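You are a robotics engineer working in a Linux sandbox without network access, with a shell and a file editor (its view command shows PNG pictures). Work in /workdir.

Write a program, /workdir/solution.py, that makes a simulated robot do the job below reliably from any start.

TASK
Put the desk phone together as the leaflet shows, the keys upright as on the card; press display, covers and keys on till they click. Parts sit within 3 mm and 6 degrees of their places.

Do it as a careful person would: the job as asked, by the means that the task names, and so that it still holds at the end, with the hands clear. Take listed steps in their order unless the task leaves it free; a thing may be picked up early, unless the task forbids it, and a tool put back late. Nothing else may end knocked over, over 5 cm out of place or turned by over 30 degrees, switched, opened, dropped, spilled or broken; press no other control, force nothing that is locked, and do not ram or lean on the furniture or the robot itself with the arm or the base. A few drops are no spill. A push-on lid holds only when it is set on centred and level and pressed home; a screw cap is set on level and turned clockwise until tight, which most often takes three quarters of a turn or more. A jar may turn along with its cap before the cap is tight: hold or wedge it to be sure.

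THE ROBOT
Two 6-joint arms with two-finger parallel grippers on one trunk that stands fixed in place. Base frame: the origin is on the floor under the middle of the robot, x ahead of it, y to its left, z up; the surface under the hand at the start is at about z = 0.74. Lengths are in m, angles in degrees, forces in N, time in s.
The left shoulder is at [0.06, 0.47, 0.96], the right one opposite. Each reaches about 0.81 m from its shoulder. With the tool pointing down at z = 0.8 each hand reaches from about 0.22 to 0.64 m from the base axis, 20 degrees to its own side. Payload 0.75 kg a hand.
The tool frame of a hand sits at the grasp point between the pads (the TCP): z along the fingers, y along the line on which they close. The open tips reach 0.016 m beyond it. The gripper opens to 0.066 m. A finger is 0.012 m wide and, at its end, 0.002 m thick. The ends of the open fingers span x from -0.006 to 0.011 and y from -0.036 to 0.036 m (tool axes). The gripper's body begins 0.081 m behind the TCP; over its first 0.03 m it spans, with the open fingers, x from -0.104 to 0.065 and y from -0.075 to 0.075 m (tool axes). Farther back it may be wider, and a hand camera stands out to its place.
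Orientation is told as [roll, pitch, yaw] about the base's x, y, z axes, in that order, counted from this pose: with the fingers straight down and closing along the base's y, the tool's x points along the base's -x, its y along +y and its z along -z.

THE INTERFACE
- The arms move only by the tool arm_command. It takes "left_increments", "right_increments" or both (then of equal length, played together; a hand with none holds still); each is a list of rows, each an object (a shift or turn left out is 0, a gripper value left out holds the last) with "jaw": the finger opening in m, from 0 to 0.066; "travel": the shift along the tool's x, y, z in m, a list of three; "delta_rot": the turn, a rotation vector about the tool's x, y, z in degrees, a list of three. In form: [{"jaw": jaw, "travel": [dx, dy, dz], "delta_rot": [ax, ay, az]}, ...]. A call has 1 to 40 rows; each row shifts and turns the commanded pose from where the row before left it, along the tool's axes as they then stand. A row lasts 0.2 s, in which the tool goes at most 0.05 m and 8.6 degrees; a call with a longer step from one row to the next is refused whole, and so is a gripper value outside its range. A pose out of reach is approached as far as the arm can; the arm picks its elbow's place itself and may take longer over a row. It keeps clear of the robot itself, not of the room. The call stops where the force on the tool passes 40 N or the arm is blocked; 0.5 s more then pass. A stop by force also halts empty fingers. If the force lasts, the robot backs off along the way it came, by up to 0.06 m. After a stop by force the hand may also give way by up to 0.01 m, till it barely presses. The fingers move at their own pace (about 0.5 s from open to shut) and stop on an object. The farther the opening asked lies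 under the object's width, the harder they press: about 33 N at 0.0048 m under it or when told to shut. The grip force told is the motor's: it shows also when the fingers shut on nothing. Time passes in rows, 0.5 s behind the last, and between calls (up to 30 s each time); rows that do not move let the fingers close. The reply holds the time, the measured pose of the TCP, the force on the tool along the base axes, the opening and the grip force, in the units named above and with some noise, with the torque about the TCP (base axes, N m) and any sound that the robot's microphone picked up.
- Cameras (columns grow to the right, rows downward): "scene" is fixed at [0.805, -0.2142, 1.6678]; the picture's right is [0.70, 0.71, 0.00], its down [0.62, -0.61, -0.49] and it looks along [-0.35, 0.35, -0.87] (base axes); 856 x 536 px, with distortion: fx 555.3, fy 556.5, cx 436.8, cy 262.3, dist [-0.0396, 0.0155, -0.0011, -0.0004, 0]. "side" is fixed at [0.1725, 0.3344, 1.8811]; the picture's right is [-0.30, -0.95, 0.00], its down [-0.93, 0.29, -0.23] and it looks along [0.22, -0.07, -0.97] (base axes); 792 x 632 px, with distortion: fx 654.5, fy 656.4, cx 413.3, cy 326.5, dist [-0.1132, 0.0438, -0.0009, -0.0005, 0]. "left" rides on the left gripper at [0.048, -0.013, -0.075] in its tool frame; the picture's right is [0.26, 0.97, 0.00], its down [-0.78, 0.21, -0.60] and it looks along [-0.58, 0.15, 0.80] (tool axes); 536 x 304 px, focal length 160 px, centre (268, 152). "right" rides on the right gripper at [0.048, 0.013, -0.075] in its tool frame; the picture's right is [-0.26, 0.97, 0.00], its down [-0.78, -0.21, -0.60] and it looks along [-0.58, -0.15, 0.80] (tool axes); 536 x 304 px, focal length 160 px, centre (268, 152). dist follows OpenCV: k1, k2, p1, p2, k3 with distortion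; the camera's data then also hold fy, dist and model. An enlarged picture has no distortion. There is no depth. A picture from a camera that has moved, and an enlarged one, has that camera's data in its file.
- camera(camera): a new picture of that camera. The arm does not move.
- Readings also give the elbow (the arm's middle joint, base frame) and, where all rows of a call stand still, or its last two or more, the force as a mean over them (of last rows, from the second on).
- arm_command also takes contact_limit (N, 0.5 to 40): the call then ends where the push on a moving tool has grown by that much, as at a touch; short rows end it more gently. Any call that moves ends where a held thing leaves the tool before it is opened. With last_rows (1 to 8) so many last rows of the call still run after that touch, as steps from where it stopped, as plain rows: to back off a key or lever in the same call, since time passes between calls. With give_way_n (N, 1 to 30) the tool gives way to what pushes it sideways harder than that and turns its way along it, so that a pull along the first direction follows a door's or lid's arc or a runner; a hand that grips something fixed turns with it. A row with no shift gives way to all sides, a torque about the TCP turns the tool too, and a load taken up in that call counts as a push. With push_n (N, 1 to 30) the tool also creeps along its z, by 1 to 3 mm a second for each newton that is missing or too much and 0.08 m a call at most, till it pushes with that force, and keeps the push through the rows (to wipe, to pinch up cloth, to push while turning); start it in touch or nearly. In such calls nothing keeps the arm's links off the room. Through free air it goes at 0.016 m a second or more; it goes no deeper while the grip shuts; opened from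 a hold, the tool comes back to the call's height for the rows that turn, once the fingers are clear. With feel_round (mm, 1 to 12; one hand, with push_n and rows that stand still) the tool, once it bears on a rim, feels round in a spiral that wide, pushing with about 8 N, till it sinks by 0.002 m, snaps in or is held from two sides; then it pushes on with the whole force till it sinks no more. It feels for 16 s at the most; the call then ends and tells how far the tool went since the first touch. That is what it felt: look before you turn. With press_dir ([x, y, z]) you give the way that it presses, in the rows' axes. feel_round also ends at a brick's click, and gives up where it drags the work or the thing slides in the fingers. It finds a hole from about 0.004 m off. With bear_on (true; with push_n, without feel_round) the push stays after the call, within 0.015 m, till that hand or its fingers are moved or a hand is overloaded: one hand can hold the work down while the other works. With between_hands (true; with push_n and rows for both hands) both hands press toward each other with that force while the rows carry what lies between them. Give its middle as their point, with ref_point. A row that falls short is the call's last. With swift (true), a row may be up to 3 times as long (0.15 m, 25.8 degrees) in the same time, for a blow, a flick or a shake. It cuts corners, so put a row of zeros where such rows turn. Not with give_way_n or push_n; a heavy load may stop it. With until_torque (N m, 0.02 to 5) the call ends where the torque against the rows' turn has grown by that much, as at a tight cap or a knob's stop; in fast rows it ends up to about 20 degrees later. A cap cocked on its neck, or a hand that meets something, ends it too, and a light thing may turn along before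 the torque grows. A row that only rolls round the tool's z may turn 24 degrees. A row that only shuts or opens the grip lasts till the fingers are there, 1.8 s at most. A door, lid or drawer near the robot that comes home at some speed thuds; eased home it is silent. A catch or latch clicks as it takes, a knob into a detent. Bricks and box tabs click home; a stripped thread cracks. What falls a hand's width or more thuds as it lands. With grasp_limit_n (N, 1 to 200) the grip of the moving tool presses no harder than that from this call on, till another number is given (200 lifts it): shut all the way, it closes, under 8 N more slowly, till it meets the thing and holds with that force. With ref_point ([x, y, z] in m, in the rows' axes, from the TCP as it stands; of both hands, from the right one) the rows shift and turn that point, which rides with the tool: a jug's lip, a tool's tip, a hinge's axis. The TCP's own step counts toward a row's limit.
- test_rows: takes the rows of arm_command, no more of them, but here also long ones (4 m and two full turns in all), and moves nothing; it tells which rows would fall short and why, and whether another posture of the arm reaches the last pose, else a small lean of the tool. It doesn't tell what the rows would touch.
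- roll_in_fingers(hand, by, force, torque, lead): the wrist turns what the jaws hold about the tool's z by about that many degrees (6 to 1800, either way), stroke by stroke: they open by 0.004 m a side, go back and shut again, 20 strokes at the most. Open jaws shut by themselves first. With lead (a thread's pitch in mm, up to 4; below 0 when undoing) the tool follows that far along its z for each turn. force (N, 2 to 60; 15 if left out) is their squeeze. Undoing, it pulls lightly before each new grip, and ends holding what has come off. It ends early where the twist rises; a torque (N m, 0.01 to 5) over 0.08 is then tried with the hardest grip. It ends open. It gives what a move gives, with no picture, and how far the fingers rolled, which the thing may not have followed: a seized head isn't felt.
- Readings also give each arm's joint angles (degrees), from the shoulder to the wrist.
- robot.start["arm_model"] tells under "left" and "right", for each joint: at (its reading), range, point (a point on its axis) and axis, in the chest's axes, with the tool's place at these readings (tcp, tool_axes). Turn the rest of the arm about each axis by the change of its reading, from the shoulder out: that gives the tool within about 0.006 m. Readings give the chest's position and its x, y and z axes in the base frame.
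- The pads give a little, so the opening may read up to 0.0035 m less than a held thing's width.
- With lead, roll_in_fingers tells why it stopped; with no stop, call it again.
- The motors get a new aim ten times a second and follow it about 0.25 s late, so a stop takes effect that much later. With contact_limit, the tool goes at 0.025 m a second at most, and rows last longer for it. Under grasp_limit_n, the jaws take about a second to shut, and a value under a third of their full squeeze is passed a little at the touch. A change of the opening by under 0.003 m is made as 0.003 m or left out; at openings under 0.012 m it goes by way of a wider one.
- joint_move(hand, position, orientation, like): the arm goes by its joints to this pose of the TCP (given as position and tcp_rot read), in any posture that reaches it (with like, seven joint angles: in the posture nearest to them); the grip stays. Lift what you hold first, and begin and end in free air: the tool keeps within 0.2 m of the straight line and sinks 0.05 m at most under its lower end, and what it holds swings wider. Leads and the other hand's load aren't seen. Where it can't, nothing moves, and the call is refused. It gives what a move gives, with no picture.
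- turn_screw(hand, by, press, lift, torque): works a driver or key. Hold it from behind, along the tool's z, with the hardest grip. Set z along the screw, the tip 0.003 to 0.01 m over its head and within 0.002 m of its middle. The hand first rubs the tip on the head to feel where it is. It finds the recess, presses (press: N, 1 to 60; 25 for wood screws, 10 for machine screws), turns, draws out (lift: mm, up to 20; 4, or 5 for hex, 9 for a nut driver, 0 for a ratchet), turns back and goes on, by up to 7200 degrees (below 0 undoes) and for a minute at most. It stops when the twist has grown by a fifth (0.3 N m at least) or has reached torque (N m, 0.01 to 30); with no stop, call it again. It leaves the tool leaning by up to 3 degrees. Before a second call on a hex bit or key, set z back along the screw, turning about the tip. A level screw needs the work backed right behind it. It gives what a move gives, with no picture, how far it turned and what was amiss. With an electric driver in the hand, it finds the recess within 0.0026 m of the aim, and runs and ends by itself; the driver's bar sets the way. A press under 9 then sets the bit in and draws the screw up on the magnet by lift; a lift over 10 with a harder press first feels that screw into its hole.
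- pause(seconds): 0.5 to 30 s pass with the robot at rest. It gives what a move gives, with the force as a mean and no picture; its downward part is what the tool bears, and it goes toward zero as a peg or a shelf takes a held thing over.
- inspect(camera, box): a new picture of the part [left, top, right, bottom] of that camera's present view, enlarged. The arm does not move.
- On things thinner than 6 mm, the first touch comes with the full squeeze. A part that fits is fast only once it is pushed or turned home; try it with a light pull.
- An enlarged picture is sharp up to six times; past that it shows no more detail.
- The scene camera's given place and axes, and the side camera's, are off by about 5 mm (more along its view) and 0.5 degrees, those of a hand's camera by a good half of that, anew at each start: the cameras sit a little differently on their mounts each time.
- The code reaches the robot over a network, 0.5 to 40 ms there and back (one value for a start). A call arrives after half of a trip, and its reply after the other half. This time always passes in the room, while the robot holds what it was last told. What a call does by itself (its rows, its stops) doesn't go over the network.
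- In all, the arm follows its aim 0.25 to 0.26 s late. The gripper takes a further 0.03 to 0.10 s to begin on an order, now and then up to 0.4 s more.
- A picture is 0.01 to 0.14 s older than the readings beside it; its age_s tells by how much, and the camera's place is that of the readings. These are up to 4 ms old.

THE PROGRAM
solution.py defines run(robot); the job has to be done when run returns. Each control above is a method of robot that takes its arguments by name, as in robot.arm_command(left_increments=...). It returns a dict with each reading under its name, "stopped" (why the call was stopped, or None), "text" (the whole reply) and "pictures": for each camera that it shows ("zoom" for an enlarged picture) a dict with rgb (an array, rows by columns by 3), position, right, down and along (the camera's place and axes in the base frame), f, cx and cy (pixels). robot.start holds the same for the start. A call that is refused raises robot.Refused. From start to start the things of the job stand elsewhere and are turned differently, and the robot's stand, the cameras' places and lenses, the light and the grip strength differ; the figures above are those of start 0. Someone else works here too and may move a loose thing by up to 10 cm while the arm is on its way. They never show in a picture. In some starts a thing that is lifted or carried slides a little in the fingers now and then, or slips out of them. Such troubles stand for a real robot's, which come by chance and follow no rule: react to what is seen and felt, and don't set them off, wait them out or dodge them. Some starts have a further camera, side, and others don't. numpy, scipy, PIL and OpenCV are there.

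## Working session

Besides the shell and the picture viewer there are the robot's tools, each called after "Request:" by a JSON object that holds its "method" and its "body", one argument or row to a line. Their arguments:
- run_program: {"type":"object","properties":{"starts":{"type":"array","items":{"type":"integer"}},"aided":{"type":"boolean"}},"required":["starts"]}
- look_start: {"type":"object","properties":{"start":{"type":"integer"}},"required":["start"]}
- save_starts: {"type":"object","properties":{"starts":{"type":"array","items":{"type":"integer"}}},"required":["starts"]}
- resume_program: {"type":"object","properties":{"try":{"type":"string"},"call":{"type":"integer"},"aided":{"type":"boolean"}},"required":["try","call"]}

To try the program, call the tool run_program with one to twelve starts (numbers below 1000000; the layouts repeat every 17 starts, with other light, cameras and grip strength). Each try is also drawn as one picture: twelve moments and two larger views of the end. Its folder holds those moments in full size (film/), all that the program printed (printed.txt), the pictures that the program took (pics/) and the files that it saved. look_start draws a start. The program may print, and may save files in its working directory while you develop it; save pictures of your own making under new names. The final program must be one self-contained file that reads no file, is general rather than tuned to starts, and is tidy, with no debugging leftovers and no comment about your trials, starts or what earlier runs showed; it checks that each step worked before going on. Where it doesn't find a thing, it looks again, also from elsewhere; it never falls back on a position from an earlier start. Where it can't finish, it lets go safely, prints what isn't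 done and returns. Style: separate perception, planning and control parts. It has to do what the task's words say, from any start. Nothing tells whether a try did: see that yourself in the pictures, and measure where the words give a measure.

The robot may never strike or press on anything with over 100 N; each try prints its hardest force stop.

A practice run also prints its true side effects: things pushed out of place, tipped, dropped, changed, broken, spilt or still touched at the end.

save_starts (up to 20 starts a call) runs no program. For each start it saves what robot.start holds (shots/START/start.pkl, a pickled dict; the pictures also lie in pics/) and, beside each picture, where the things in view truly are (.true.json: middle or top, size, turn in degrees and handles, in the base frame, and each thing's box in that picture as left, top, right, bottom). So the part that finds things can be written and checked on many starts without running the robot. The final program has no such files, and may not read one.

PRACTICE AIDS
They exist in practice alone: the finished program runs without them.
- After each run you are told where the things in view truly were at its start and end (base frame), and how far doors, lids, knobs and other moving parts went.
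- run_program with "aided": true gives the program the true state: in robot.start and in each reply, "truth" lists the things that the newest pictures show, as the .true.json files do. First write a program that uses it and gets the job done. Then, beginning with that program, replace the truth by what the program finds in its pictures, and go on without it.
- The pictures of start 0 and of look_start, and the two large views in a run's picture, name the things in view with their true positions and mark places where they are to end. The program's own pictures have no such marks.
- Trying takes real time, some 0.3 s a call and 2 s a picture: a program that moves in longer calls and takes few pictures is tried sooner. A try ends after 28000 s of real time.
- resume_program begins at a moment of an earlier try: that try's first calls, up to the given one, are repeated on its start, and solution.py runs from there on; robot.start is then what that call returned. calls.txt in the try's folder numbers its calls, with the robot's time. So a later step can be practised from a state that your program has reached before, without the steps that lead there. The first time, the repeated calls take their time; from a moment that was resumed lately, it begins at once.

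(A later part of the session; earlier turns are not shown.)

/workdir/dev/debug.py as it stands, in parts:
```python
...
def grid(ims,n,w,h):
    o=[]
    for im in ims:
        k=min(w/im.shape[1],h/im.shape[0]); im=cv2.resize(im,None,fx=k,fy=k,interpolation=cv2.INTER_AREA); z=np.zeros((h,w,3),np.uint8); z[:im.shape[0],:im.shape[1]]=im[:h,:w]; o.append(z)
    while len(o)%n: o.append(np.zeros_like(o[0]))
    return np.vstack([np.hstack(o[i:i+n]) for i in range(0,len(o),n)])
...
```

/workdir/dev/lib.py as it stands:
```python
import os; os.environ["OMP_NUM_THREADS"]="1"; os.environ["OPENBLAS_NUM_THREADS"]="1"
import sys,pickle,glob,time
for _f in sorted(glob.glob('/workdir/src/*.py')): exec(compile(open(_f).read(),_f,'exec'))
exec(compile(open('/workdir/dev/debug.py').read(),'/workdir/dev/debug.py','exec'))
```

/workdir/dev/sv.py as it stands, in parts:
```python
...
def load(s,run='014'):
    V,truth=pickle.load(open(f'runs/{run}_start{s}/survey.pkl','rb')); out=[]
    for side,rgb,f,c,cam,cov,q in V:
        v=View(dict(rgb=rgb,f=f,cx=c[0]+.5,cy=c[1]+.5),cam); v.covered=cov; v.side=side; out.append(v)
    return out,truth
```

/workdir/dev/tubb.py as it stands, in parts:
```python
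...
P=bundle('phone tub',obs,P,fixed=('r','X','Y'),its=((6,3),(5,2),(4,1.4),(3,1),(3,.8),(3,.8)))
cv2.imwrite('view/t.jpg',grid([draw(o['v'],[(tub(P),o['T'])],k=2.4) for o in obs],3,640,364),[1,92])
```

Request:
{"method": "run_program", "body": {
  "starts": [0,1,14],
  "aided": true
}}

```text
start 0: the program ran to its end; ended at 245 s after 190 calls; force stops 1, the hardest at 41 N; side effects: none; picture: runs/016_start0/film.png
truly, at the start (base frame, m): phone tub middle [0.445, 0.2, 0.752], turned -90.0 degrees; circuit board middle [0.324, 0.402, 0.751], turned -91.0 degrees; phone speaker middle [0.293, 0.285, 0.748], turned 159.0 degrees; hook plunger middle [0.349, -0.091, 0.757], turned 50.0 degrees; spare handset middle [0.577, -0.184, 0.758], turned 139.0 degrees; phone display middle [0.277, 0.184, 0.75], turned -83.0 degrees; cradle cover middle [0.342, 0.621, 0.749], turned 163.0 degrees; keypad cover middle [0.541, 0.493, 0.746], turned 90.0 degrees; eight keycap middle [0.252, 0.102, 0.747], turned 47.0 degrees; star keycap middle [0.598, 0.178, 0.747], turned 30.0 degrees; three keycap middle [0.578, 0.073, 0.747], turned -8.0 degrees; five keycap middle [0.46, 0.005, 0.747], turned 104.0 degrees; pound keycap middle [0.589, 0.129, 0.747], turned 29.0 degrees; one keycap middle [0.453, -0.091, 0.747], turned -1.0 degrees; seven keycap middle [0.573, 0.235, 0.747], turned -168.0 degrees; zero keycap middle [0.457, 0.05, 0.747], turned 53.0 degrees
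truly, at the end (base frame, m): phone tub middle [0.415, 0.211, 0.752], turned -85.0 degrees; circuit board middle [0.445, 0.184, 0.777], turned -86.0 degrees; phone speaker middle [0.293, 0.285, 0.748], turned 159.0 degrees; hook plunger middle [0.349, -0.091, 0.757], turned 50.0 degrees; spare handset middle [0.577, -0.184, 0.758], turned 139.0 degrees; phone display middle [0.277, 0.184, 0.75], turned -83.0 degrees; cradle cover middle [0.342, 0.621, 0.749], turned 163.0 degrees; keypad cover middle [0.541, 0.493, 0.746], turned 90.0 degrees; eight keycap middle [0.252, 0.102, 0.747], turned 47.0 degrees; star keycap middle [0.598, 0.178, 0.747], turned 30.0 degrees; three keycap middle [0.578, 0.073, 0.747], turned -8.0 degrees; five keycap middle [0.46, 0.005, 0.747], turned 104.0 degrees; pound keycap middle [0.589, 0.129, 0.747], turned 29.0 degrees; one keycap middle [0.453, -0.091, 0.747], turned -1.0 degrees; seven keycap middle [0.573, 0.235, 0.747], turned -168.0 degrees; zero keycap middle [0.457, 0.05, 0.747], turned 53.0 degrees
the speaker was not gripped

start 1: the program ran to its end; ended at 481 s after 414 calls; force stops 0; side effects: ph cover is still touched; picture: runs/016_start1/film.png
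truly, at the start (base frame, m): phone tub middle [0.445, 0.25, 0.752], turned -90.0 degrees; circuit board middle [0.362, 0.461, 0.751], turned -86.0 degrees; phone speaker middle [0.517, 0.081, 0.748], turned 155.0 degrees; hook plunger middle [0.574, 0.314, 0.757], turned 12.0 degrees; spare handset middle [0.483, -0.152, 0.758], turned 71.0 degrees; phone display middle [0.304, 0.144, 0.75], turned -94.0 degrees; cradle cover middle [0.372, 0.679, 0.749], turned -39.0 degrees; keypad cover middle [0.552, 0.492, 0.746], turned 3.0 degrees; eight keycap middle [0.632, 0.133, 0.747], turned 165.0 degrees; star keycap middle [0.389, 0.037, 0.747], turned -11.0 degrees; three keycap middle [0.303, 0.219, 0.747], turned 160.0 degrees; five keycap middle [0.422, 0.075, 0.747], turned 119.0 degrees; pound keycap middle [0.478, -0.046, 0.747], turned -96.0 degrees; one keycap middle [0.36, -0.012, 0.747], turned -172.0 degrees; seven keycap middle [0.258, 0.164, 0.747], turned 82.0 degrees; zero keycap middle [0.249, 0.091, 0.747], turned 74.0 degrees
truly, at the end (base frame, m): phone tub middle [0.443, 0.244, 0.752], turned -91.0 degrees; circuit board middle [0.442, 0.216, 0.76], turned -91.0 degrees; phone speaker middle [0.417, 0.321, 0.754], turned -84.0 degrees; hook plunger middle [0.455, 0.32, 0.757], turned 91.0 degrees; spare handset middle [0.483, -0.152, 0.758], turned 71.0 degrees; phone display middle [0.497, 0.215, 0.761], turned 89.0 degrees; cradle cover middle [0.42, 0.297, 0.77], turned -93.0 degrees; keypad cover middle [0.434, 0.233, 0.791], turned -83.0 degrees; eight keycap middle [0.632, 0.133, 0.747], turned 165.0 degrees; star keycap middle [0.389, 0.037, 0.747], turned -11.0 degrees; three keycap middle [0.303, 0.219, 0.747], turned 160.0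 degrees; five keycap middle [0.422, 0.075, 0.747], turned 119.0 degrees; pound keycap middle [0.478, -0.046, 0.747], turned -96.0 degrees; one keycap middle [0.36, -0.012, 0.747], turned -172.0 degrees; seven keycap middle [0.258, 0.164, 0.747], turned 82.0 degrees; zero keycap middle [0.249, 0.091, 0.747], turned 74.0 degrees
the phone is not where it was

start 14: the program ran to its end; ended at 232 s after 179 calls; force stops 0; side effects: none; picture: runs/016_start14/film.png
truly, at the start (base frame, m): phone tub middle [0.495, 0.25, 0.752], turned -90.0 degrees; circuit board middle [0.388, 0.511, 0.751], turned -3.0 degrees; phone speaker middle [0.374, 0.033, 0.748], turned 143.0 degrees; hook plunger middle [0.345, 0.089, 0.757], turned -104.0 degrees; spare handset middle [0.38, -0.152, 0.758], turned 178.0 degrees; phone display middle [0.329, 0.165, 0.75], turned -131.0 degrees; cradle cover middle [0.445, 0.694, 0.749], turned 106.0 degrees; keypad cover middle [0.602, 0.513, 0.746], turned -102.0 degrees; eight keycap middle [0.442, 0.063, 0.747], turned -118.0 degrees; star keycap middle [0.662, 0.294, 0.747], turned -11.0 degrees; three keycap middle [0.505, 0.03, 0.747], turned 69.0 degrees; five keycap middle [0.409, 0.11, 0.747], turned 108.0 degrees; pound keycap middle [0.456, -0.073, 0.747], turned -83.0 degrees; one keycap middle [0.306, 0.372, 0.747], turned -162.0 degrees; seven keycap middle [0.685, 0.369, 0.747], turned 139.0 degrees; zero keycap middle [0.537, 0.091, 0.747], turned 53.0 degrees
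truly, at the end (base frame, m): phone tub middle [0.494, 0.25, 0.752], turned -90.0 degrees; circuit board middle [0.495, 0.222, 0.768], turned -90.0 degrees; phone speaker middle [0.415, -0.031, 0.748], turned 161.0 degrees; hook plunger middle [0.345, 0.089, 0.757], turned -104.0 degrees; spare handset middle [0.38, -0.152, 0.758], turned 178.0 degrees; phone display middle [0.329, 0.165, 0.75], turned -131.0 degrees; cradle cover middle [0.445, 0.694, 0.749], turned 106.0 degrees; keypad cover middle [0.602, 0.513, 0.746], turned -102.0 degrees; eight keycap middle [0.442, 0.063, 0.747], turned -118.0 degrees; star keycap middle [0.662, 0.294, 0.747], turned -11.0 degrees; three keycap middle [0.505, 0.03, 0.747], turned 69.0 degrees; five keycap middle [0.409, 0.11, 0.747], turned 108.0 degrees; pound keycap middle [0.456, -0.073, 0.747], turned -83.0 degrees; one keycap middle [0.306, 0.372, 0.747], turned -162.0 degrees; seven keycap middle [0.685, 0.369, 0.747], turned 139.0 degrees; zero keycap middle [0.537, 0.091, 0.747], turned 53.0 degrees
the speaker is not where it was
```

```bash
cd /workdir; cut -c1-170 runs/016_start1/log.txt
```

```text
8 board 380 420 [(0.83), (0.5), (0.56), (0.54)]
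10 cal left 0.83 [3.5 -5.0 -0.2|0.1 1.6 -0.7]
12 cal left 0.82 [-0.7 0.6 0.1|0.0 0.4 -0.0]
14 cal left 0.81 [0.3 -0.3 0.3|0.4 0.0 -0.0]
16 cal left 0.84 [1.7 -0.9 -1.2|0.4 0.1 -0.3]
18 cal left 0.82 [1.1 -0.7 0.1|-0.2 0.1 -0.1]
20 cal left 0.83 [-0.8 0.7 -1.0|0.0 0.4 0.2]
23 cal right 0.81 [-3.2 -24.5 -21.9|-0.5 -1.7 2.6]
25 cal right 0.83 [1.1 1.5 -3.2|0.1 -0.4 -0.2]
27 cal right 0.82 [1.2 -1.1 -2.1|0.1 -0.2 -0.1]
29 cal right 0.81 [-0.2 1.5 2.1|-0.0 0.1 -0.1]
32 cal left 0.82 [-0.2 -0.3 -0.1|-0.3 -0.1 0.0]
32 errors [(([ 1. , -0.2,  0.3, -2. ,  0.3, -0.6]), ([ 0. ,  1.3, -1. ])), (([-0.9, -0.1,  0.2,  3.4,  0.2, -2.7]), ([-0. , -1.3,  0.7]))] 11
32 calibrated True
32 == checkpoint cal
75 examine handset [(0.77), (0.71)] [ 480. -151.  739.] spare handset d [-3.1  1.  -1.3] yaw 1
77 examine key [(0.38), (0.83), (0.84), (0.85)] [475. -45. 741.] pound keycap d [-3.4  1.2  1.2] yaw -180
79 examine key [(0.81), (0.81), (0.4), (0.81)] [357. -11. 740.] one keycap d [-2.5  0.6  0.4] yaw -178
81 examine key [(0.8), (0.81), (0.51), (0.8)] [308.  -1. 740.]
83 examine key [(0.83), (0.44), (0.83), (0.83)] [507.  -0. 740.]
85 examine key [(0.85), (0.85), (0.36), (0.85)] [387.  38. 740.] star keycap d [-2.4  1.5 -0.3] yaw 1
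88 examine key [(0.85), (0.85), (0.85), (0.85)] [420.  77. 741.] five keycap d [-1.6  2.2  0.8] yaw -0
90 examine speaker [(0.72)] [516.  85. 740.] phone speaker d [-0.7  3.6  0.1] yaw -155
92 examine key [(0.44), (0.83), (0.84), (0.84)] [353.  93. 741.]
94 examine key [(0.79), (0.79), (0.79), (0.78)] [247.  92. 741.] zero keycap d [-1.7  1.4  0.9] yaw 0
96 examine key [(0.77), (0.76), (0.39), (0.77)] [631. 137. 741.] eight keycap d [-1.3  3.5  0.5] yaw -1
98 examine display [(0.82)] [301. 146. 740.] phone display d [-2.5  1.8  0.4] yaw 1
100 examine key [(0.78), (0.78), (0.78), (0.48)] [576. 151. 741.]
102 examine key [(0.51), (0.79), (0.79), (0.8)] [256. 166. 741.] seven keycap d [-1.6  1.5  0.7] yaw 1
104 examine key [(0.84), (0.84), (0.84), (0.84)] [300. 221. 741.] three keycap d [-2.6  2.1  1.4] yaw -179
106 examine tub [(0.44), (0.82)] [442. 252. 740.] phone tub d [-2.6  2.4 -0. ] yaw 0
108 examine plunger [(0.73), (0.73), (0.56), (0.74)] [571. 318. 740.] hook plunger d [-2.8  4.1  0.2] yaw 178
110 examine board [(0.4), (0.82)] [358. 463. 740.] circuit board d [-3.7  2.3 -0.1] yaw -0
112 examine keypad cover [(0.81), (0.47)] [549. 495. 740.] keypad cover d [-3.3  2.8  0.2] yaw 1
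114 examine cradle cover [(0.64), (0.85)] [367. 681. 741.] cradle cover d [-4.5  2.3  0.6] yaw 0
114 == checkpoint survey
114 PLAN board left home cost 6.9 w22 lean 0 at [358. 463.] yaw 4
116 lying board 0.81 [-0.4 0.1 0.2|0.0 -0.1 0.1]
118 lying board 0.79 [-0.1 -0.2 -0.2|0.0 0.0 -0.0]
123 grip board open 30 miss 0.3 left -1.1 [ 0.4 -0.7 -1.1] [-0.  -0.   0.3] gap 21.4
126 held board 0.79 [-0.1 0.5 0.6|0.2 0.3 -0.3]
126 phone 0.77 83 [2.0 -0.2 -0.5|-0.2 0.1 -0.2]
128 held board 0.81 [-0.1 -0.0 -0.1|-0.0 -0.1 0.1]
128 phone 0.68 139 [-0.8 0.1 -0.4|-0.0 0.0 0.4]
132 lined up 0.32 [1.1 1.2 19.2|0.3 -0.3 -0.0]
133 entered, left 3.5 [-0.8 1.6 16.5|0.2 0.1 -0.2]
134   down [0.0 2.4 14.5|0.5 -0.2 -0.0]
135   down [0.1 2.3 12.6|0.5 -0.2 -0.1]
136   down [0.2 2.3 10.4|0.5 -0.2 -0.1]
137   down [0.1 1.8 7.9|0.4 -0.1 -0.1]
138   down [0.1 1.9 7.8|0.4 -0.1 -0.1]
139 held board 0.78 [0.3 0.4 1.2|4.7 -0.0 0.1]
139 phone 0.65 155 [-0.5 0.1 0.2|-0.3 -0.0 -0.1]
139 seen [0.5 2.8 8.4|5.1 0.2 0.1] highest 16.3 TRUE [29.  2.] yaw 0 tilt 5 z [ 8. 47.]
141 held board 0.79 [-0.2 0.0 -0.2|0.4 0.0 -0.0]
141 phone 0.7 107 [2.3 -0.3 -0.8|-0.2 0.1 -0.2]
143 held board 0.8 [-0.1 -0.2 -0.1|-0.3 -0.1 0.3]
143 phone 0.66 134 [-0.9 2.4 -1.3|-0.1 -0.0 0.4]
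149 lined up 1.21 [1.5 3.3 21.2|-0.0 0.1 0.1]
150 entered, left 2.5 [1.4 2.1 15.5|-0.3 0.5 0.0]
151   down [1.6 2.3 11.9|0.4 -0.3 -0.0]
152   down [1.3 2.3 10.3|0.6 -0.4 -0.0]
153   down [1.3 2.3 9.3|0.6 -0.4 -0.0]
154 held board 0.78 [0.1 0.6 1.0|4.4 0.4 -0.3]
154 phone 0.67 166 [-1.1 -1.7 -0.0|-0.3 0.0 0.0]
154 seen [-0.2 4.1 9.0|5.0 0.2 -0.3] highest 16.8 TRUE [29.  4.] yaw 0 tilt 5 z [ 9. 47.]
156 held board 0.79 [0.1 -0.0 0.1|0.3 -0.0 -0.0]
156 phone 0.72 120 [-0.2 1.8 -0.4|-0.1 0.0 0.2]
158 held board 0.79 [0.0 -0.1 -0.1|-0.3 -0.2 0.1]
158 phone 0.67 196 [0.3 -0.3 0.1|-0.2 0.2 -0.0]
164 lined up 0.44 [-0.3 0.1 16.3|0.3 -0.1 -0.1]
165 entered, left 2.2 [0.4 0.1 15.2|0.2 -0.2 -0.1]
166   down [1.4 1.5 12.9|0.2 -0.2 -0.1]
167   down [1.8 1.7 10.4|0.3 -0.3 -0.4]
168   down [1.6 2.0 8.5|0.3 -0.3 -0.5]
169   down [1.2 1.8 7.6|0.2 -0.3 -0.5]
170 held board 0.76 [0.1 -0.2 0.9|4.4 0.0 0.7]
170 phone 0.7 206 [-0.4 -1.1 0.1|-0.3 0.1 -0.1]
170 seen [0.2 2.0 8.5|4.5 -0.2 0.4] highest 15.6 TRUE [28.  2.] yaw 1 tilt 5 z [ 8. 47.]
172 held board 0.8 [-0.2 0.1 -0.4|0.8 0.1 -0.3]
172 phone 0.75 131 [-0.8 2.6 -0.6|-0.2 -0.1 0.0]
174 held board 0.8 [0.0 -0.0 -0.1|-0.1 -0.2 0.0]
174 phone 0.7 159 [-0.3 2.0 -1.0|-0.5 -0.0 -0.2]
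178 lined up 0.36 [1.1 1.3 18.3|-0.0 -0.0 -0.0]
179 entered, left 2.7 [-1.6 -0.8 15.7|-0.4 0.9 -0.2]
180   down [-1.2 -0.3 14.3|-0.2 0.5 0.3]
181 held board 0.81 [0.0 0.2 1.5|0.4 0.9 -0.1]
181 phone 0.72 201 [-0.4 -3.0 -1.3|0.2 0.6 -0.3]
181 seen [-4.4 0.1 16.1|0.7 0.8 0.5] highest 18.2 TRUE [25.  1.] yaw 0 tilt 2 z [20. 47.]
181 pressed False [-4.4 0.1 16.1|0.7 0.8 0.5]
186 phone 0.71 460 [0.3 -0.3 0.2|-0.1 0.0 0.2]
186 SEAT board 0.8 [-5.5 0.0 9.3|-0.2 5.5 0.3] TRUE [25.  1.] yaw 0 tilt 6 z [ 9. 47.]
186 == checkpoint board
186 PLAN speaker left home cost 8.1 w38 lean -10 at [516.  85.] yaw -30
188 lying speaker 0.7 [-0.2 -0.3 -0.0|0.0 0.1 -0.0]
190 lying speaker 0.68 [0.3 0.2 -0.1|-0.0 0.2 0.0]
194 grip speaker open 56 miss 0.7 left -0.1 [ 0.2 -0.8 -0.1] [ 0.  -0.1 -0. ] gap 36.3
197 held speaker 0.72 [-0.2 0.2 0.1|-0.1 0.7 -0.0]
197 phone 0.59 263 [0.2 -0.1 -0.1|-0.0 -0.1 -0.0]
199 held speaker 0.79 [-0.1 -0.1 0.5|-0.1 -0.5 0.0]
199 phone 0.62 236 [0.2 -0.1 0.3|-0.2 -0.6 -0.2]
202 lined up 0.42 [-0.6 -0.6 8.4|0.5 -0.1 0.1]
203 entered, left 1.7 [-0.1 0.9 5.3|0.8 -0.3 0.1]
204   down [-0.1 -0.3 2.0|0.2 -0.5 -0.5]
205   down [-0.1 -0.4 1.5|0.1 -0.4 -0.4]
206 held speaker 0.8 [0.7 0.1 0.3|0.1 0.0 -0.0]
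206 phone 0.58 204 [0.1 -0.4 -0.1|-0.5 -0.4 0.3]
206 seen [0.9 -0.3 2.2|0.0 -0.7 -0.7] highest 2.4 TRUE [-76. -27.] yaw 6 tilt 0 z [ 6. 23.]
206 pressed False [0.9 -0.3 2.2|0.0 -0.7 -0.7]
211 phone 0.67 352 [-0.2 0.3 -0.4|-0.3 -0.1 -0.1]
211 SEAT speaker 0.82 [1.0 0.2 1.6|-0.3 -0.3 0.0] TRUE [-76. -28.] yaw 7 tilt 0 z [ 6. 23.]
211 == checkpoint speaker
211 PLAN plunger left home cost 6.0 w9 lean 10 at [571. 318.] yaw -170
213 lying plunger 0.77 [-1.2 1.0 0.8|0.2 -0.2 2.6]
215 lying plunger 0.74 [0.1 -0.5 0.3|-0.1 -0.3 -0.2]
221 grip plunger open 27 miss 0.3 left 0.8 [-1.6 -0.5  0.5] [ 0.4 -0.3  0.1] gap 7.7
224 held plunger 0.75 [-0.3 -0.0 0.1|-0.4 0.7 0.1]
224 phone 0.65 342 [-0.1 0.8 1.3|-0.1 0.7 0.4]
226 held plunger 0.76 [-0.0 -0.0 0.0|-0.1 0.1 0.1]
226 phone 0.62 323 [0.0 -0.0 1.6|-0.0 0.8 0.2]
232 lined up 1.75 [-0.4 -1.3 8.8|-0.5 0.2 0.0]
233 entered, left 1.7 [-0.5 -0.3 6.4|-0.3 -0.0 0.2]
234   down [-0.6 -0.0 1.5|-0.3 0.1 -0.1]
235   down [-0.7 0.9 1.4|-0.2 0.1 -0.2]
236 held plunger 0.8 [0.3 -0.2 0.2|-0.3 -0.6 0.2]
236 phone 0.58 274 [0.3 0.2 1.5|-0.0 0.8 0.3]
236 seen [-0.2 0.4 1.7|-0.4 -0.5 -0.3] highest 1.8 TRUE [-76.  21.] yaw -180 tilt 1 z [ 6. 41.]
236 pressed False [-0.2 0.4 1.7|-0.4 -0.5 -0.3]
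241 phone 0.53 454 [0.2 0.1 0.7|0.1 0.4 -0.4]
241 SEAT plunger 0.8 [-0.3 0.3 2.3|0.1 0.3 0.1] TRUE [-76.  21.] yaw -180 tilt 0 z [ 6. 41.]
241 == checkpoint plunger
241 PLAN display left home cost 5.4 w36 lean 0 at [301. 146.] yaw -93
243 lying display 0.86 [0.1 0.9 0.3|-0.0 0.0 0.0]
245 lying display 0.86 [-0.2 0.1 -0.2|-0.0 0.0 0.0]
249 grip display open 54 miss 0.6 left 0.4 [ 0.8 -0.2  0.4] [0.1 0.2 0.3] gap 35.0
252 held display 0.86 [0.2 0.0 0.4|-0.0 -0.1 -0.3]
252 phone 0.57 541 [-1.0 -2.0 -0.7|0.2 0.1 -0.5]
254 held display 0.86 [-0.0 -0.0 -0.0|-0.0 -0.1 0.0]
254 phone 0.57 532 [0.3 -1.2 1.6|-0.2 -0.6 -0.4]
258 lined up 0.43 [-0.6 -1.4 10.4|0.3 -0.2 -0.1]
259 entered, left 5.1 [-1.4 -2.0 8.1|-0.0 0.0 -0.1]
260   down [-1.4 -2.1 6.5|-0.1 0.3 -0.3]
261   down [-1.5 -2.2 6.4|-0.3 0.3 -0.3]
262 held display 0.86 [1.2 -0.0 0.3|-0.0 -5.2 0.5]
262 phone 0.57 499 [0.6 -0.5 1.8|-0.4 -0.3 0.1]
262 seen [0.1 -1.4 6.5|-0.6 -5.1 0.1] highest 10.9 TRUE [26. 56.] yaw -180 tilt 5 z [14. 43.]
263   ! heard: snap
264 held display 0.86 [0.2 0.0 -0.1|0.1 -0.9 0.0]
264 phone 0.49 569 [-1.7 2.6 1.8|-0.7 0.5 -0.2]
266 held display 0.86 [0.1 0.0 -0.1|-0.1 -0.5 0.0]
266 phone 0.49 566 [1.4 1.4 0.0|-0.3 -0.0 0.6]
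272 lined up 1.12 [-1.8 -2.2 15.4|-0.4 0.1 -0.2]
273 entered, left 12.1 [-1.9 -3.2 15.1|-0.6 0.1 0.1]
274   down [-1.9 -3.3 15.2|-0.7 0.2 0.1]
275 held display 0.86 [0.0 -0.1 0.0|0.1 -0.0 -0.1]
275 phone 0.48 553 [0.1 0.2 -0.5|-0.1 0.1 0.1]
275 seen [-2.0 -3.2 15.8|-0.7 0.3 -0.1] highest 16.3 TRUE [23. 58.] yaw -180 tilt 0 z [26. 46.]
277 held display 0.86 [-0.0 0.0 -0.0|0.0 0.1 -0.0]
277 phone 0.42 576 [0.1 1.2 -0.7|-0.6 0.1 0.2]
279 held display 0.86 [0.1 0.0 -0.1|-0.1 -0.3 0.1]
279 phone 0.44 561 [-0.1 -0.3 -0.7|-0.4 0.2 -0.1]
284 lined up 0.44 [-2.2 -3.4 15.9|-0.8 0.5 0.1]
285 entered, left 12.8 [-2.4 -3.5 15.8|-0.9 0.6 -0.0]
286   down [-2.2 -3.1 16.0|-0.8 0.5 -0.0]
287 held display 0.86 [0.1 -0.1 0.0|0.1 -0.5 0.1]
287 phone 0.45 550 [0.3 -0.8 -0.4|-0.1 0.1 -0.0]
287 seen [-1.2 -3.0 15.7|-0.6 0.2 0.1] highest 16.1 TRUE [23. 58.] yaw -179 tilt 0 z [26. 46.]
289 held display 0.86 [-0.1 0.0 0.0|0.0 0.4 -0.0]
289 phone 0.42 591 [2.5 0.3 -1.7|0.2 -0.4 1.0]
291 held display 0.86 [0.5 0.0 -0.1|0.0 -2.8 -0.2]
291 phone 0.52 484 [-0.8 -1.6 2.2|-0.4 0.1 -0.6]
293 lined up 0.34 [-0.9 -1.7 10.0|0.5 -0.6 -0.2]
294 entered, left 3.7 [-1.1 -1.5 6.7|0.9 -0.5 -0.6]
295   down [-1.5 -2.4 6.4|-0.3 0.3 0.2]
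296 held display 0.85 [1.1 0.0 -0.2|-0.2 -6.0 0.1]
296 phone 0.54 474 [1.6 0.0 0.7|0.5 -0.2 0.5]
296 seen [-0.2 -0.8 7.7|-0.2 -4.8 -0.2] highest 11.8 TRUE [23.  55.6] yaw -180 tilt 6 z [13. 44.]
303 pushes 7 [13.6 -8.  21.1]
303 pressed False [1.9 2.4 7.3|-0.4 -4.6 0.1]
308 phone 0.56 720 [-1.9 1.4 0.6|0.1 0.0 0.4]
308 SEAT display 0.84 [-0.3 0.9 8.2|0.1 -2.9 -0.2] TRUE [22.  54.6] yaw -179 tilt 6 z [13. 44.]
308 == checkpoint display
308 PLAN cradle cover left home cost 4.6 w58 lean 0 at [367. 681.] yaw 51
310 lying cradle cover 0.85 [-0.1 -0.1 0.8|0.2 -0.0 0.0]
312 lying cradle cover 0.84 [-0.1 -0.1 0.0|0.0 -0.0 -0.0]
317 grip cradle cover open 66.0 miss 0.9 left 0.8 [ 1.4 -0.2  0.8] [ 0.   0.6 -0.1] gap 57.3
320 held cradle cover 0.8 [-0.1 -0.0 0.5|0.1 0.4 0.4]
320 phone 0.46 156 [-0.6 -4.0 1.2|-0.2 -0.1 0.5]
322 held cradle cover 0.83 [0.1 -0.1 0.0|-0.1 0.0 -0.1]
322 phone 0.48 153 [-0.1 0.6 1.2|-0.2 0.0 0.1]
324 lined up 0.40 [0.8 0.8 16.0|-0.0 0.1 -0.0]
325 entered, left 4.3 [-0.1 1.5 15.3|0.1 0.1 -0.0]
326   down [1.2 2.9 15.1|0.6 -0.2 0.3]
327 held cradle cover 0.83 [-0.0 0.1 0.0|0.5 0.1 0.0]
327 phone 0.46 134 [0.6 -0.2 0.7|-0.2 0.0 0.1]
327 seen [0.8 2.4 15.6|1.1 -0.2 0.2] highest 17.3 TRUE [-72.    1.3] yaw 1 tilt 1 z [33. 56.]
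329 held cradle cover 0.82 [-0.0 -0.0 0.1|0.0 0.1 0.1]
329 phone 0.5 179 [-0.7 -1.6 1.0|-0.2 0.1 0.3]
331 held cradle cover 0.83 [0.1 -0.0 -0.1|-0.0 -0.0 -0.1]
331 phone 0.47 148 [-0.3 -0.2 1.5|-0.3 0.2 0.1]
336 lined up 0.43 [0.9 2.3 18.8|0.1 0.1 -0.2]
337 entered, left 4.7 [0.1 1.1 15.7|-0.3 0.6 -0.2]
338   down [1.2 2.5 13.9|0.3 0.1 0.3]
339   down [1.1 2.8 13.2|0.7 -0.3 0.4]
340 held cradle cover 0.83 [-0.1 0.9 0.3|4.7 0.1 0.1]
340 phone 0.45 130 [0.6 -0.7 1.1|-0.2 0.1 0.2]
340 seen [0.2 3.1 14.0|5.3 -0.3 0.3] highest 22.4 TRUE [-70.    1.2] yaw 2 tilt 6 z [25. 61.]
342 held cradle cover 0.82 [-0.0 -0.1 0.0|-0.0 0.2 0.1]
342 phone 0.51 198 [-1.4 1.0 0.3|-0.1 0.1 0.1]
344 held cradle cover 0.82 [0.0 0.0 -0.1|0.1 -0.0 -0.1]
344 phone 0.49 160 [-0.2 -0.5 1.0|-0.3 0.1 0.1]
350 lined up 0.41 [0.2 0.7 15.9|0.2 -0.3 0.2]
351 entered, left 4.5 [0.5 1.2 15.5|0.4 -0.3 0.1]
352   down [1.0 2.5 15.5|0.7 -0.3 0.3]
353 held cradle cover 0.82 [0.0 -0.0 0.0|-0.0 -0.0 -0.0]
353 phone 0.47 148 [0.3 -0.0 1.2|-0.2 0.1 -0.0]
353 seen [0.8 2.3 15.3|0.7 -0.4 0.4] highest 16.6 TRUE [-70.   -0.8] yaw 2 tilt 1 z [34. 55.]
355 held cradle cover 0.82 [-0.0 -0.0 0.0|-0.0 0.0 0.1]
355 phone 0.5 188 [-0.1 0.8 0.3|-0.0 0.0 -0.1]
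357 held cradle cover 0.82 [0.0 0.0 -0.1|0.0 -0.1 -0.1]
357 phone 0.5 158 [0.1 -0.5 1.1|-0.2 0.1 -0.0]
360 lined up 0.38 [0.0 0.7 15.6|0.2 -0.1 0.2]
361 entered, left 4.5 [0.1 0.6 15.5|0.2 -0.1 0.1]
362   down [0.7 2.2 15.3|0.6 -0.2 -0.0]
363 held cradle cover 0.82 [-0.0 0.0 0.0|0.0 -0.0 -0.0]
363 phone 0.49 155 [0.4 -0.0 1.4|-0.3 0.1 0.1]
363 seen [0.5 1.8 15.1|0.6 -0.2 -0.1] highest 16.1 TRUE [-70.   -0.8] yaw 2 tilt 1 z [34. 55.]
370 pushes 7 [ 4.2 -0.8 34.1]
370 pressed False [0.1 -1.2 11.6|0.4 -0.2 0.1]
375 phone 0.48 578 [3.2 1.1 -2.1|1.1 -0.1 -0.8]
375 SEAT cradle cover 0.6 [4.8 2.2 0.9|-1.1 0.5 2.7] TRUE [-67.   -1.8] yaw 4 tilt 22 z [21. 62.]
375 == checkpoint cradle cover
375 PLAN keypad cover left home cost 6.5 w48 lean 0 at [549. 495.] yaw -86
377 lying keypad cover 0.83 [0.7 0.7 0.4|-0.1 -0.5 0.1]
379 lying keypad cover 0.8 [-0.1 -0.1 0.0|0.2 -0.1 0.0]
383 grip keypad cover open 54 miss 0.6 left 0.8 [0.8 0.1 0.8] [ 0.  -0.1  0. ] gap 47.1
386 held keypad cover 0.79 [-0.3 -0.9 -0.0|-2.1 0.1 -0.3]
386 phone 0.41 172 [-2.6 -2.0 -0.6|-0.1 0.1 -0.0]
388 held keypad cover 0.78 [-0.2 -0.2 1.3|-0.5 1.0 0.1]
388 phone 0.47 161 [-0.8 -2.9 -1.2|-0.0 -0.1 0.1]
394 lined up 1.22 [2.3 4.1 17.0|0.6 -0.5 0.4]
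395 entered, left 5.4 [0.6 3.3 9.4|0.1 0.2 -0.4]
396   down [-0.1 2.4 6.0|0.4 -0.5 -0.1]
397   down [-0.5 2.3 5.6|0.5 -0.2 -0.3]
398 held keypad cover 0.64 [-0.3 -1.7 3.0|-1.3 2.0 -0.0]
398 phone 0.54 121 [-0.6 -3.1 1.2|0.2 0.0 -0.1]
398 seen [-3.4 1.3 6.2|-0.6 1.6 -0.2] highest 9.4 TRUE [29.9  6.5] yaw 4 tilt 6 z [23. 52.]
400 held keypad cover 0.79 [-0.7 1.5 4.1|0.8 2.9 0.2]
400 phone 0.61 168 [1.4 -4.2 0.7|-0.2 0.0 -2.8]
402 held keypad cover 0.82 [-0.2 -0.4 1.5|-0.0 1.3 0.3]
402 phone 0.5 105 [0.0 -2.7 2.2|-0.0 -0.1 -0.6]
408 lined up 0.69 [1.3 0.9 10.8|0.3 0.0 -0.2]
409 entered, left 1.2 [-0.3 0.6 5.2|-0.1 0.0 -0.1]
410   down [-1.4 1.5 1.9|0.3 -0.4 0.1]
411   down [-1.4 1.6 1.7|0.3 -0.5 0.2]
412 held keypad cover 0.64 [-0.7 -1.7 2.9|-1.2 2.2 -0.2]
412 phone 0.55 104 [-7.8 0.8 1.4|0.1 -0.2 0.3]
412 seen [0.8 5.4 5.4|-1.0 1.6 -0.2] highest 9.1 TRUE [36.9  6.6] yaw 0 tilt 6 z [21. 52.]
414 held keypad cover 0.78 [-0.8 1.6 4.3|0.9 2.6 0.2]
414 phone 0.26 154 [0.4 2.2 -0.5|-0.1 0.0 -1.1]
414 TROUBLE the phone is not where it was
```

```bash
cd /workdir; cat > dev/m.py <<'E'
from lib import *
# usage: m.py run n cols w h patterns...
run,cols,w,h=sys.argv[1],*map(int,sys.argv[2:5]); ims=[]
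for p in sys.argv[5:]:
    for f in sorted(glob.glob(f'runs/{run}/dbg/{p}*.jpg')):
        im=cv2.imread(f); cv2.putText(im,os.path.basename(f)[:-4],(4,22),0,.8,(255,255,0),2); ims.append(im)
cv2.imwrite('view/t.jpg',grid(ims,cols,w,h),[1,85]); print(len(ims),ims[0].shape)
E
python3 dev/m.py 016_start1 2 800 454 0126_p 0128_p 0158_p 0322_p 0388_p 0186_p; grep -v "examine\|cal " runs/016_start14/log.txt | cut -c1-150 | grep "seen\|lined\|entered\|SEAT"; grep -v "examine\|cal " runs/016_start0/log.txt | cut -c1-150 | grep "seen\|lined\|entered\|SEAT\|!"
```

```text
6 (304, 536, 3)
129 lined up 0.38 [0.4 0.5 17.7|-0.1 0.1 0.3]
130 entered, left 1.5 [-0.3 -0.0 14.5|-0.3 0.2 -0.0]
133 seen [-1.9 -0.2 12.5|0.3 2.9 0.2] highest 16.5 TRUE [27.  0.] yaw 0 tilt 3 z [16. 47.]
143 lined up 0.83 [-0.3 -0.2 16.9|-0.2 0.3 -0.0]
144 entered, left 3.6 [-0.1 -0.1 16.6|-0.1 0.3 0.2]
146 seen [1.4 1.3 18.0|0.9 -0.6 0.4] highest 20.0 TRUE [28.  2.] yaw 1 tilt 0 z [23. 47.]
156 lined up 0.78 [1.2 0.4 18.9|0.2 -0.2 -0.1]
157 entered, left 3.0 [1.0 1.4 16.0|0.5 -0.0 -0.5]
159 seen [2.3 2.6 15.4|2.8 -0.2 -0.1] highest 19.9 TRUE [29.  1.] yaw 0 tilt 2 z [17. 47.]
168 lined up 0.38 [0.4 1.0 18.7|0.3 -0.0 -0.0]
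169 entered, left 3.6 [-0.5 0.6 16.6|0.2 0.1 -0.2]
172 seen [2.2 2.1 17.0|0.6 1.6 -0.3] highest 19.8 TRUE [27.  1.] yaw 0 tilt 2 z [18. 47.]
177 SEAT board 0.55 [2.0 0.9 0.3|-0.4 -0.9 -0.7] TRUE [28.  1.] yaw 0 tilt 6 z [ 8. 47.]
133 lined up 0.32 [0.8 0.2 17.5|-0.1 0.0 -0.1]
134 entered, left 3.4 [0.6 0.5 16.4|0.0 0.0 -0.2]
136 seen [-2.2 -2.0 17.1|1.0 0.6 0.1] highest 19.3 TRUE [26.5 15.1] yaw 0 tilt 0 z [23. 48.]
146 lined up 1.51 [2.9 2.0 20.5|-0.0 -0.4 -0.3]
147 entered, left 3.8 [3.1 1.3 16.8|-0.1 -0.1 -0.6]
149 seen [3.4 2.1 17.0|0.7 0.3 -0.4] highest 18.4 TRUE [29.8 22. ] yaw -1 tilt 1 z [22. 48.]
159 lined up 0.53 [0.4 1.0 18.9|0.5 -0.3 0.0]
160 entered, left 5.6 [-0.0 1.1 18.6|0.4 -0.2 -0.2]
162 seen [-1.6 -1.7 17.9|0.1 0.2 0.1] highest 18.4 TRUE [24.9 26.1] yaw -1 tilt 0 z [24. 47.]
168 lined up 0.42 [0.6 0.7 18.4|0.1 -0.0 -0.2]
169 entered, left 3.7 [0.5 0.5 16.7|0.2 -0.0 -0.3]
171 seen [1.9 1.3 18.8|0.0 0.5 -0.1] highest 19.6 TRUE [27.1 31.1] yaw -1 tilt 0 z [24. 47.]
176 SEAT board 0.47 [-0.1 -4.9 2.6|-0.0 -3.0 -0.6] TRUE [29. 29.] yaw 0 tilt 10 z [ 6. 69.]
181   ! stopped in row 3 (left hand): the force on the tool passed its limit at 41 N (the readings are from after the stop); the commanded pose is now
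```

View /workdir/view/t.jpg

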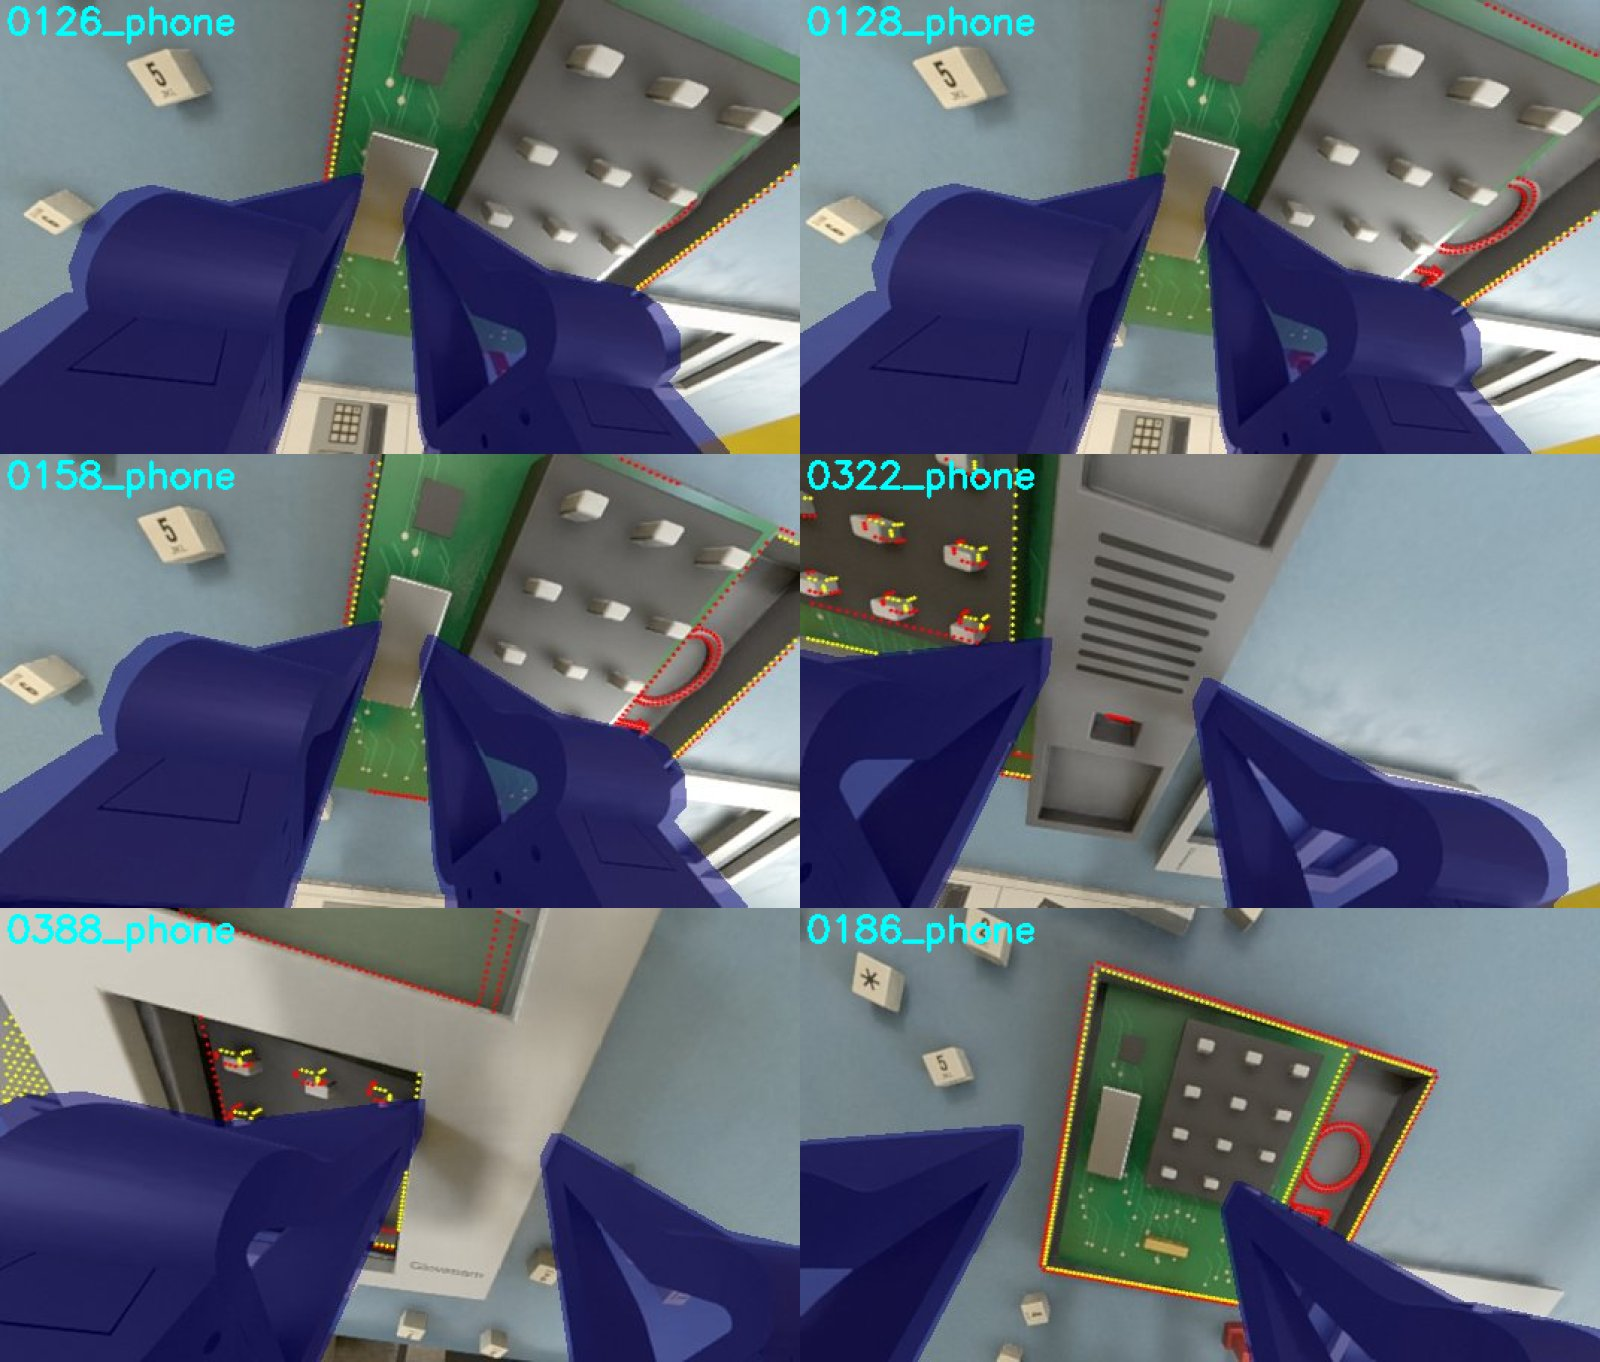

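```bash
cd /workdir; sed -n '/PLAN board/,/^149 seen/p' runs/016_start0/log.txt | cut -c1-120; grep "examine tub" runs/016_start0/log.txt; grep -h "stopped" runs/016_start0/calls.txt | head -3; python3 - <<'E'
import pickle
f=open('runs/016_start0/calls.pkl','rb')
while 1:
    try: c=pickle.load(f)
    except EOFError: break
    if c[0]==181: print(c[3]['text'][:420]); print(c[3].keys())
E
python3 dev/m.py 016_start14 3 536 304 '*_examine' >/dev/null; grep "examine.*cover" runs/016_start*/log.txt | cut -c1-80; ls view/*cover*
```

```text
114 PLAN board left home cost 7.4 w22 lean 0 at [321. 400.] yaw -1
116 lying board 0.8 [-0.0 -0.4 0.4|0.1 -0.0 0.0]
118 lying board 0.81 [-0.0 0.0 0.3|0.0 0.1 -0.0]
122 grip board open 30 miss 0.8 left -0.7 [ 0.3 -0.8 -0.7] [0.2 0.1 0.1] gap 21.5
125 held board 0.8 [-0.2 -0.0 0.0|0.3 0.0 -0.0]
125 phone 0.62 126 [-5.6 2.0 -1.4|-0.4 0.2 -0.0]
127 held board 0.79 [0.2 -0.0 -0.0|-0.1 -0.1 -0.0]
127 phone 0.55 176 [-0.2 0.9 -1.1|-0.5 0.1 0.2]
133 lined up 0.32 [0.8 0.2 17.5|-0.1 0.0 -0.1]
134 entered, left 3.4 [0.6 0.5 16.4|0.0 0.0 -0.2]
135   down [0.8 0.8 16.1|0.1 -0.1 -0.3]
136 held board 0.81 [-0.3 -0.1 1.0|0.2 1.1 0.2]
136 phone 0.57 196 [2.5 -2.5 -1.1|-0.0 0.7 -0.2]
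136 seen [-2.2 -2.0 17.1|1.0 0.6 0.1] highest 19.3 TRUE [26.5 15.1] yaw 0 tilt 0 z [23. 48.]
138 held board 0.8 [-0.1 -0.0 0.2|0.1 0.1 0.1]
138 phone 0.59 107 [2.4 0.3 -0.6|-0.2 0.1 -0.0]
140 held board 0.79 [-0.0 0.0 -0.1|-0.0 -0.1 0.0]
140 phone 0.57 149 [0.7 1.3 -1.3|-0.3 0.1 -0.1]
146 lined up 1.51 [2.9 2.0 20.5|-0.0 -0.4 -0.3]
147 entered, left 3.8 [3.1 1.3 16.8|-0.1 -0.1 -0.6]
148   down [3.1 1.5 16.5|0.2 -0.4 -0.5]
149 held board 0.81 [-0.0 0.1 0.6|0.8 0.6 -0.1]
149 phone 0.59 182 [-0.3 0.4 -1.2|-0.3 -0.2 -0.2]
149 seen [3.4 2.1 17.0|0.7 0.3 -0.4] highest 18.4 TRUE [29.8 22. ] yaw -1 tilt 1 z [22. 48.]
102 examine tub [(0.25), (0.35)] [433. 209. 740.] phone tub d [16.7 -1.4 -0.1] yaw -0
time_s: 234.9
left_position: [0.2963, 0.282, 0.7804]
left_tcp_rot: [-1.5, -9.2, 90.1]
left_contact_force: [-3.6, 0.5, 6.9]
left_torque: [-0.08, -0.27, 0.02]
left_finger_gap: 0.055
left_finger_force: 0.0
left_joint angles: [43.6, 18.4, 0.0, 127.6, -12.0, 40.0, 143.1]
left_elbow: [0.169, 0.3661, 1.2259]
right_position: [0.2581, -0.3959, 1.0032]
right_tcp_rot: [2.2, -2.0, -2.3]
right_contact_force: [-0.4, 0.4, 0.0]
righ
dict_keys(['stopped', 'text', 'time_s', 'left_position', 'left_tcp_rot', 'left_contact_force', 'left_torque', 'left_finger_gap', 'left_finger_force', 'left_joint angles', 'left_elbow', 'right_position', 'right_tcp_rot', 'right_contact_force', 'right_torque', 'right_finger_gap', 'right_finger_force', 'right_joint angles', 'right_elbow', "left joints allow a turn about the tool's z of", 'chest position', 'chest axes', 'stops so far', 'stopped in row 3 (left hand)'])
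runs/016_start0/log.txt:112 examine keypad cover [(0.79), (0.43)] [539. 490. 740
runs/016_start0/log.txt:114 examine cradle cover [(0.85), (0.58)] [340. 619. 740
runs/016_start1/log.txt:112 examine keypad cover [(0.81), (0.47)] [549. 495. 740
runs/016_start1/log.txt:114 examine cradle cover [(0.64), (0.85)] [367. 681. 741
runs/016_start14/log.txt:110 examine keypad cover [(0.74), (0.47)] [607. 513. 74
runs/016_start14/log.txt:112 examine cradle cover [(0.83), (0.59)] [451. 695. 73
view/cradle_cover.jpg
view/fit_cradle_cover.jpg
view/fit_keypad_cover.jpg
view/keypad_cover.jpg
```

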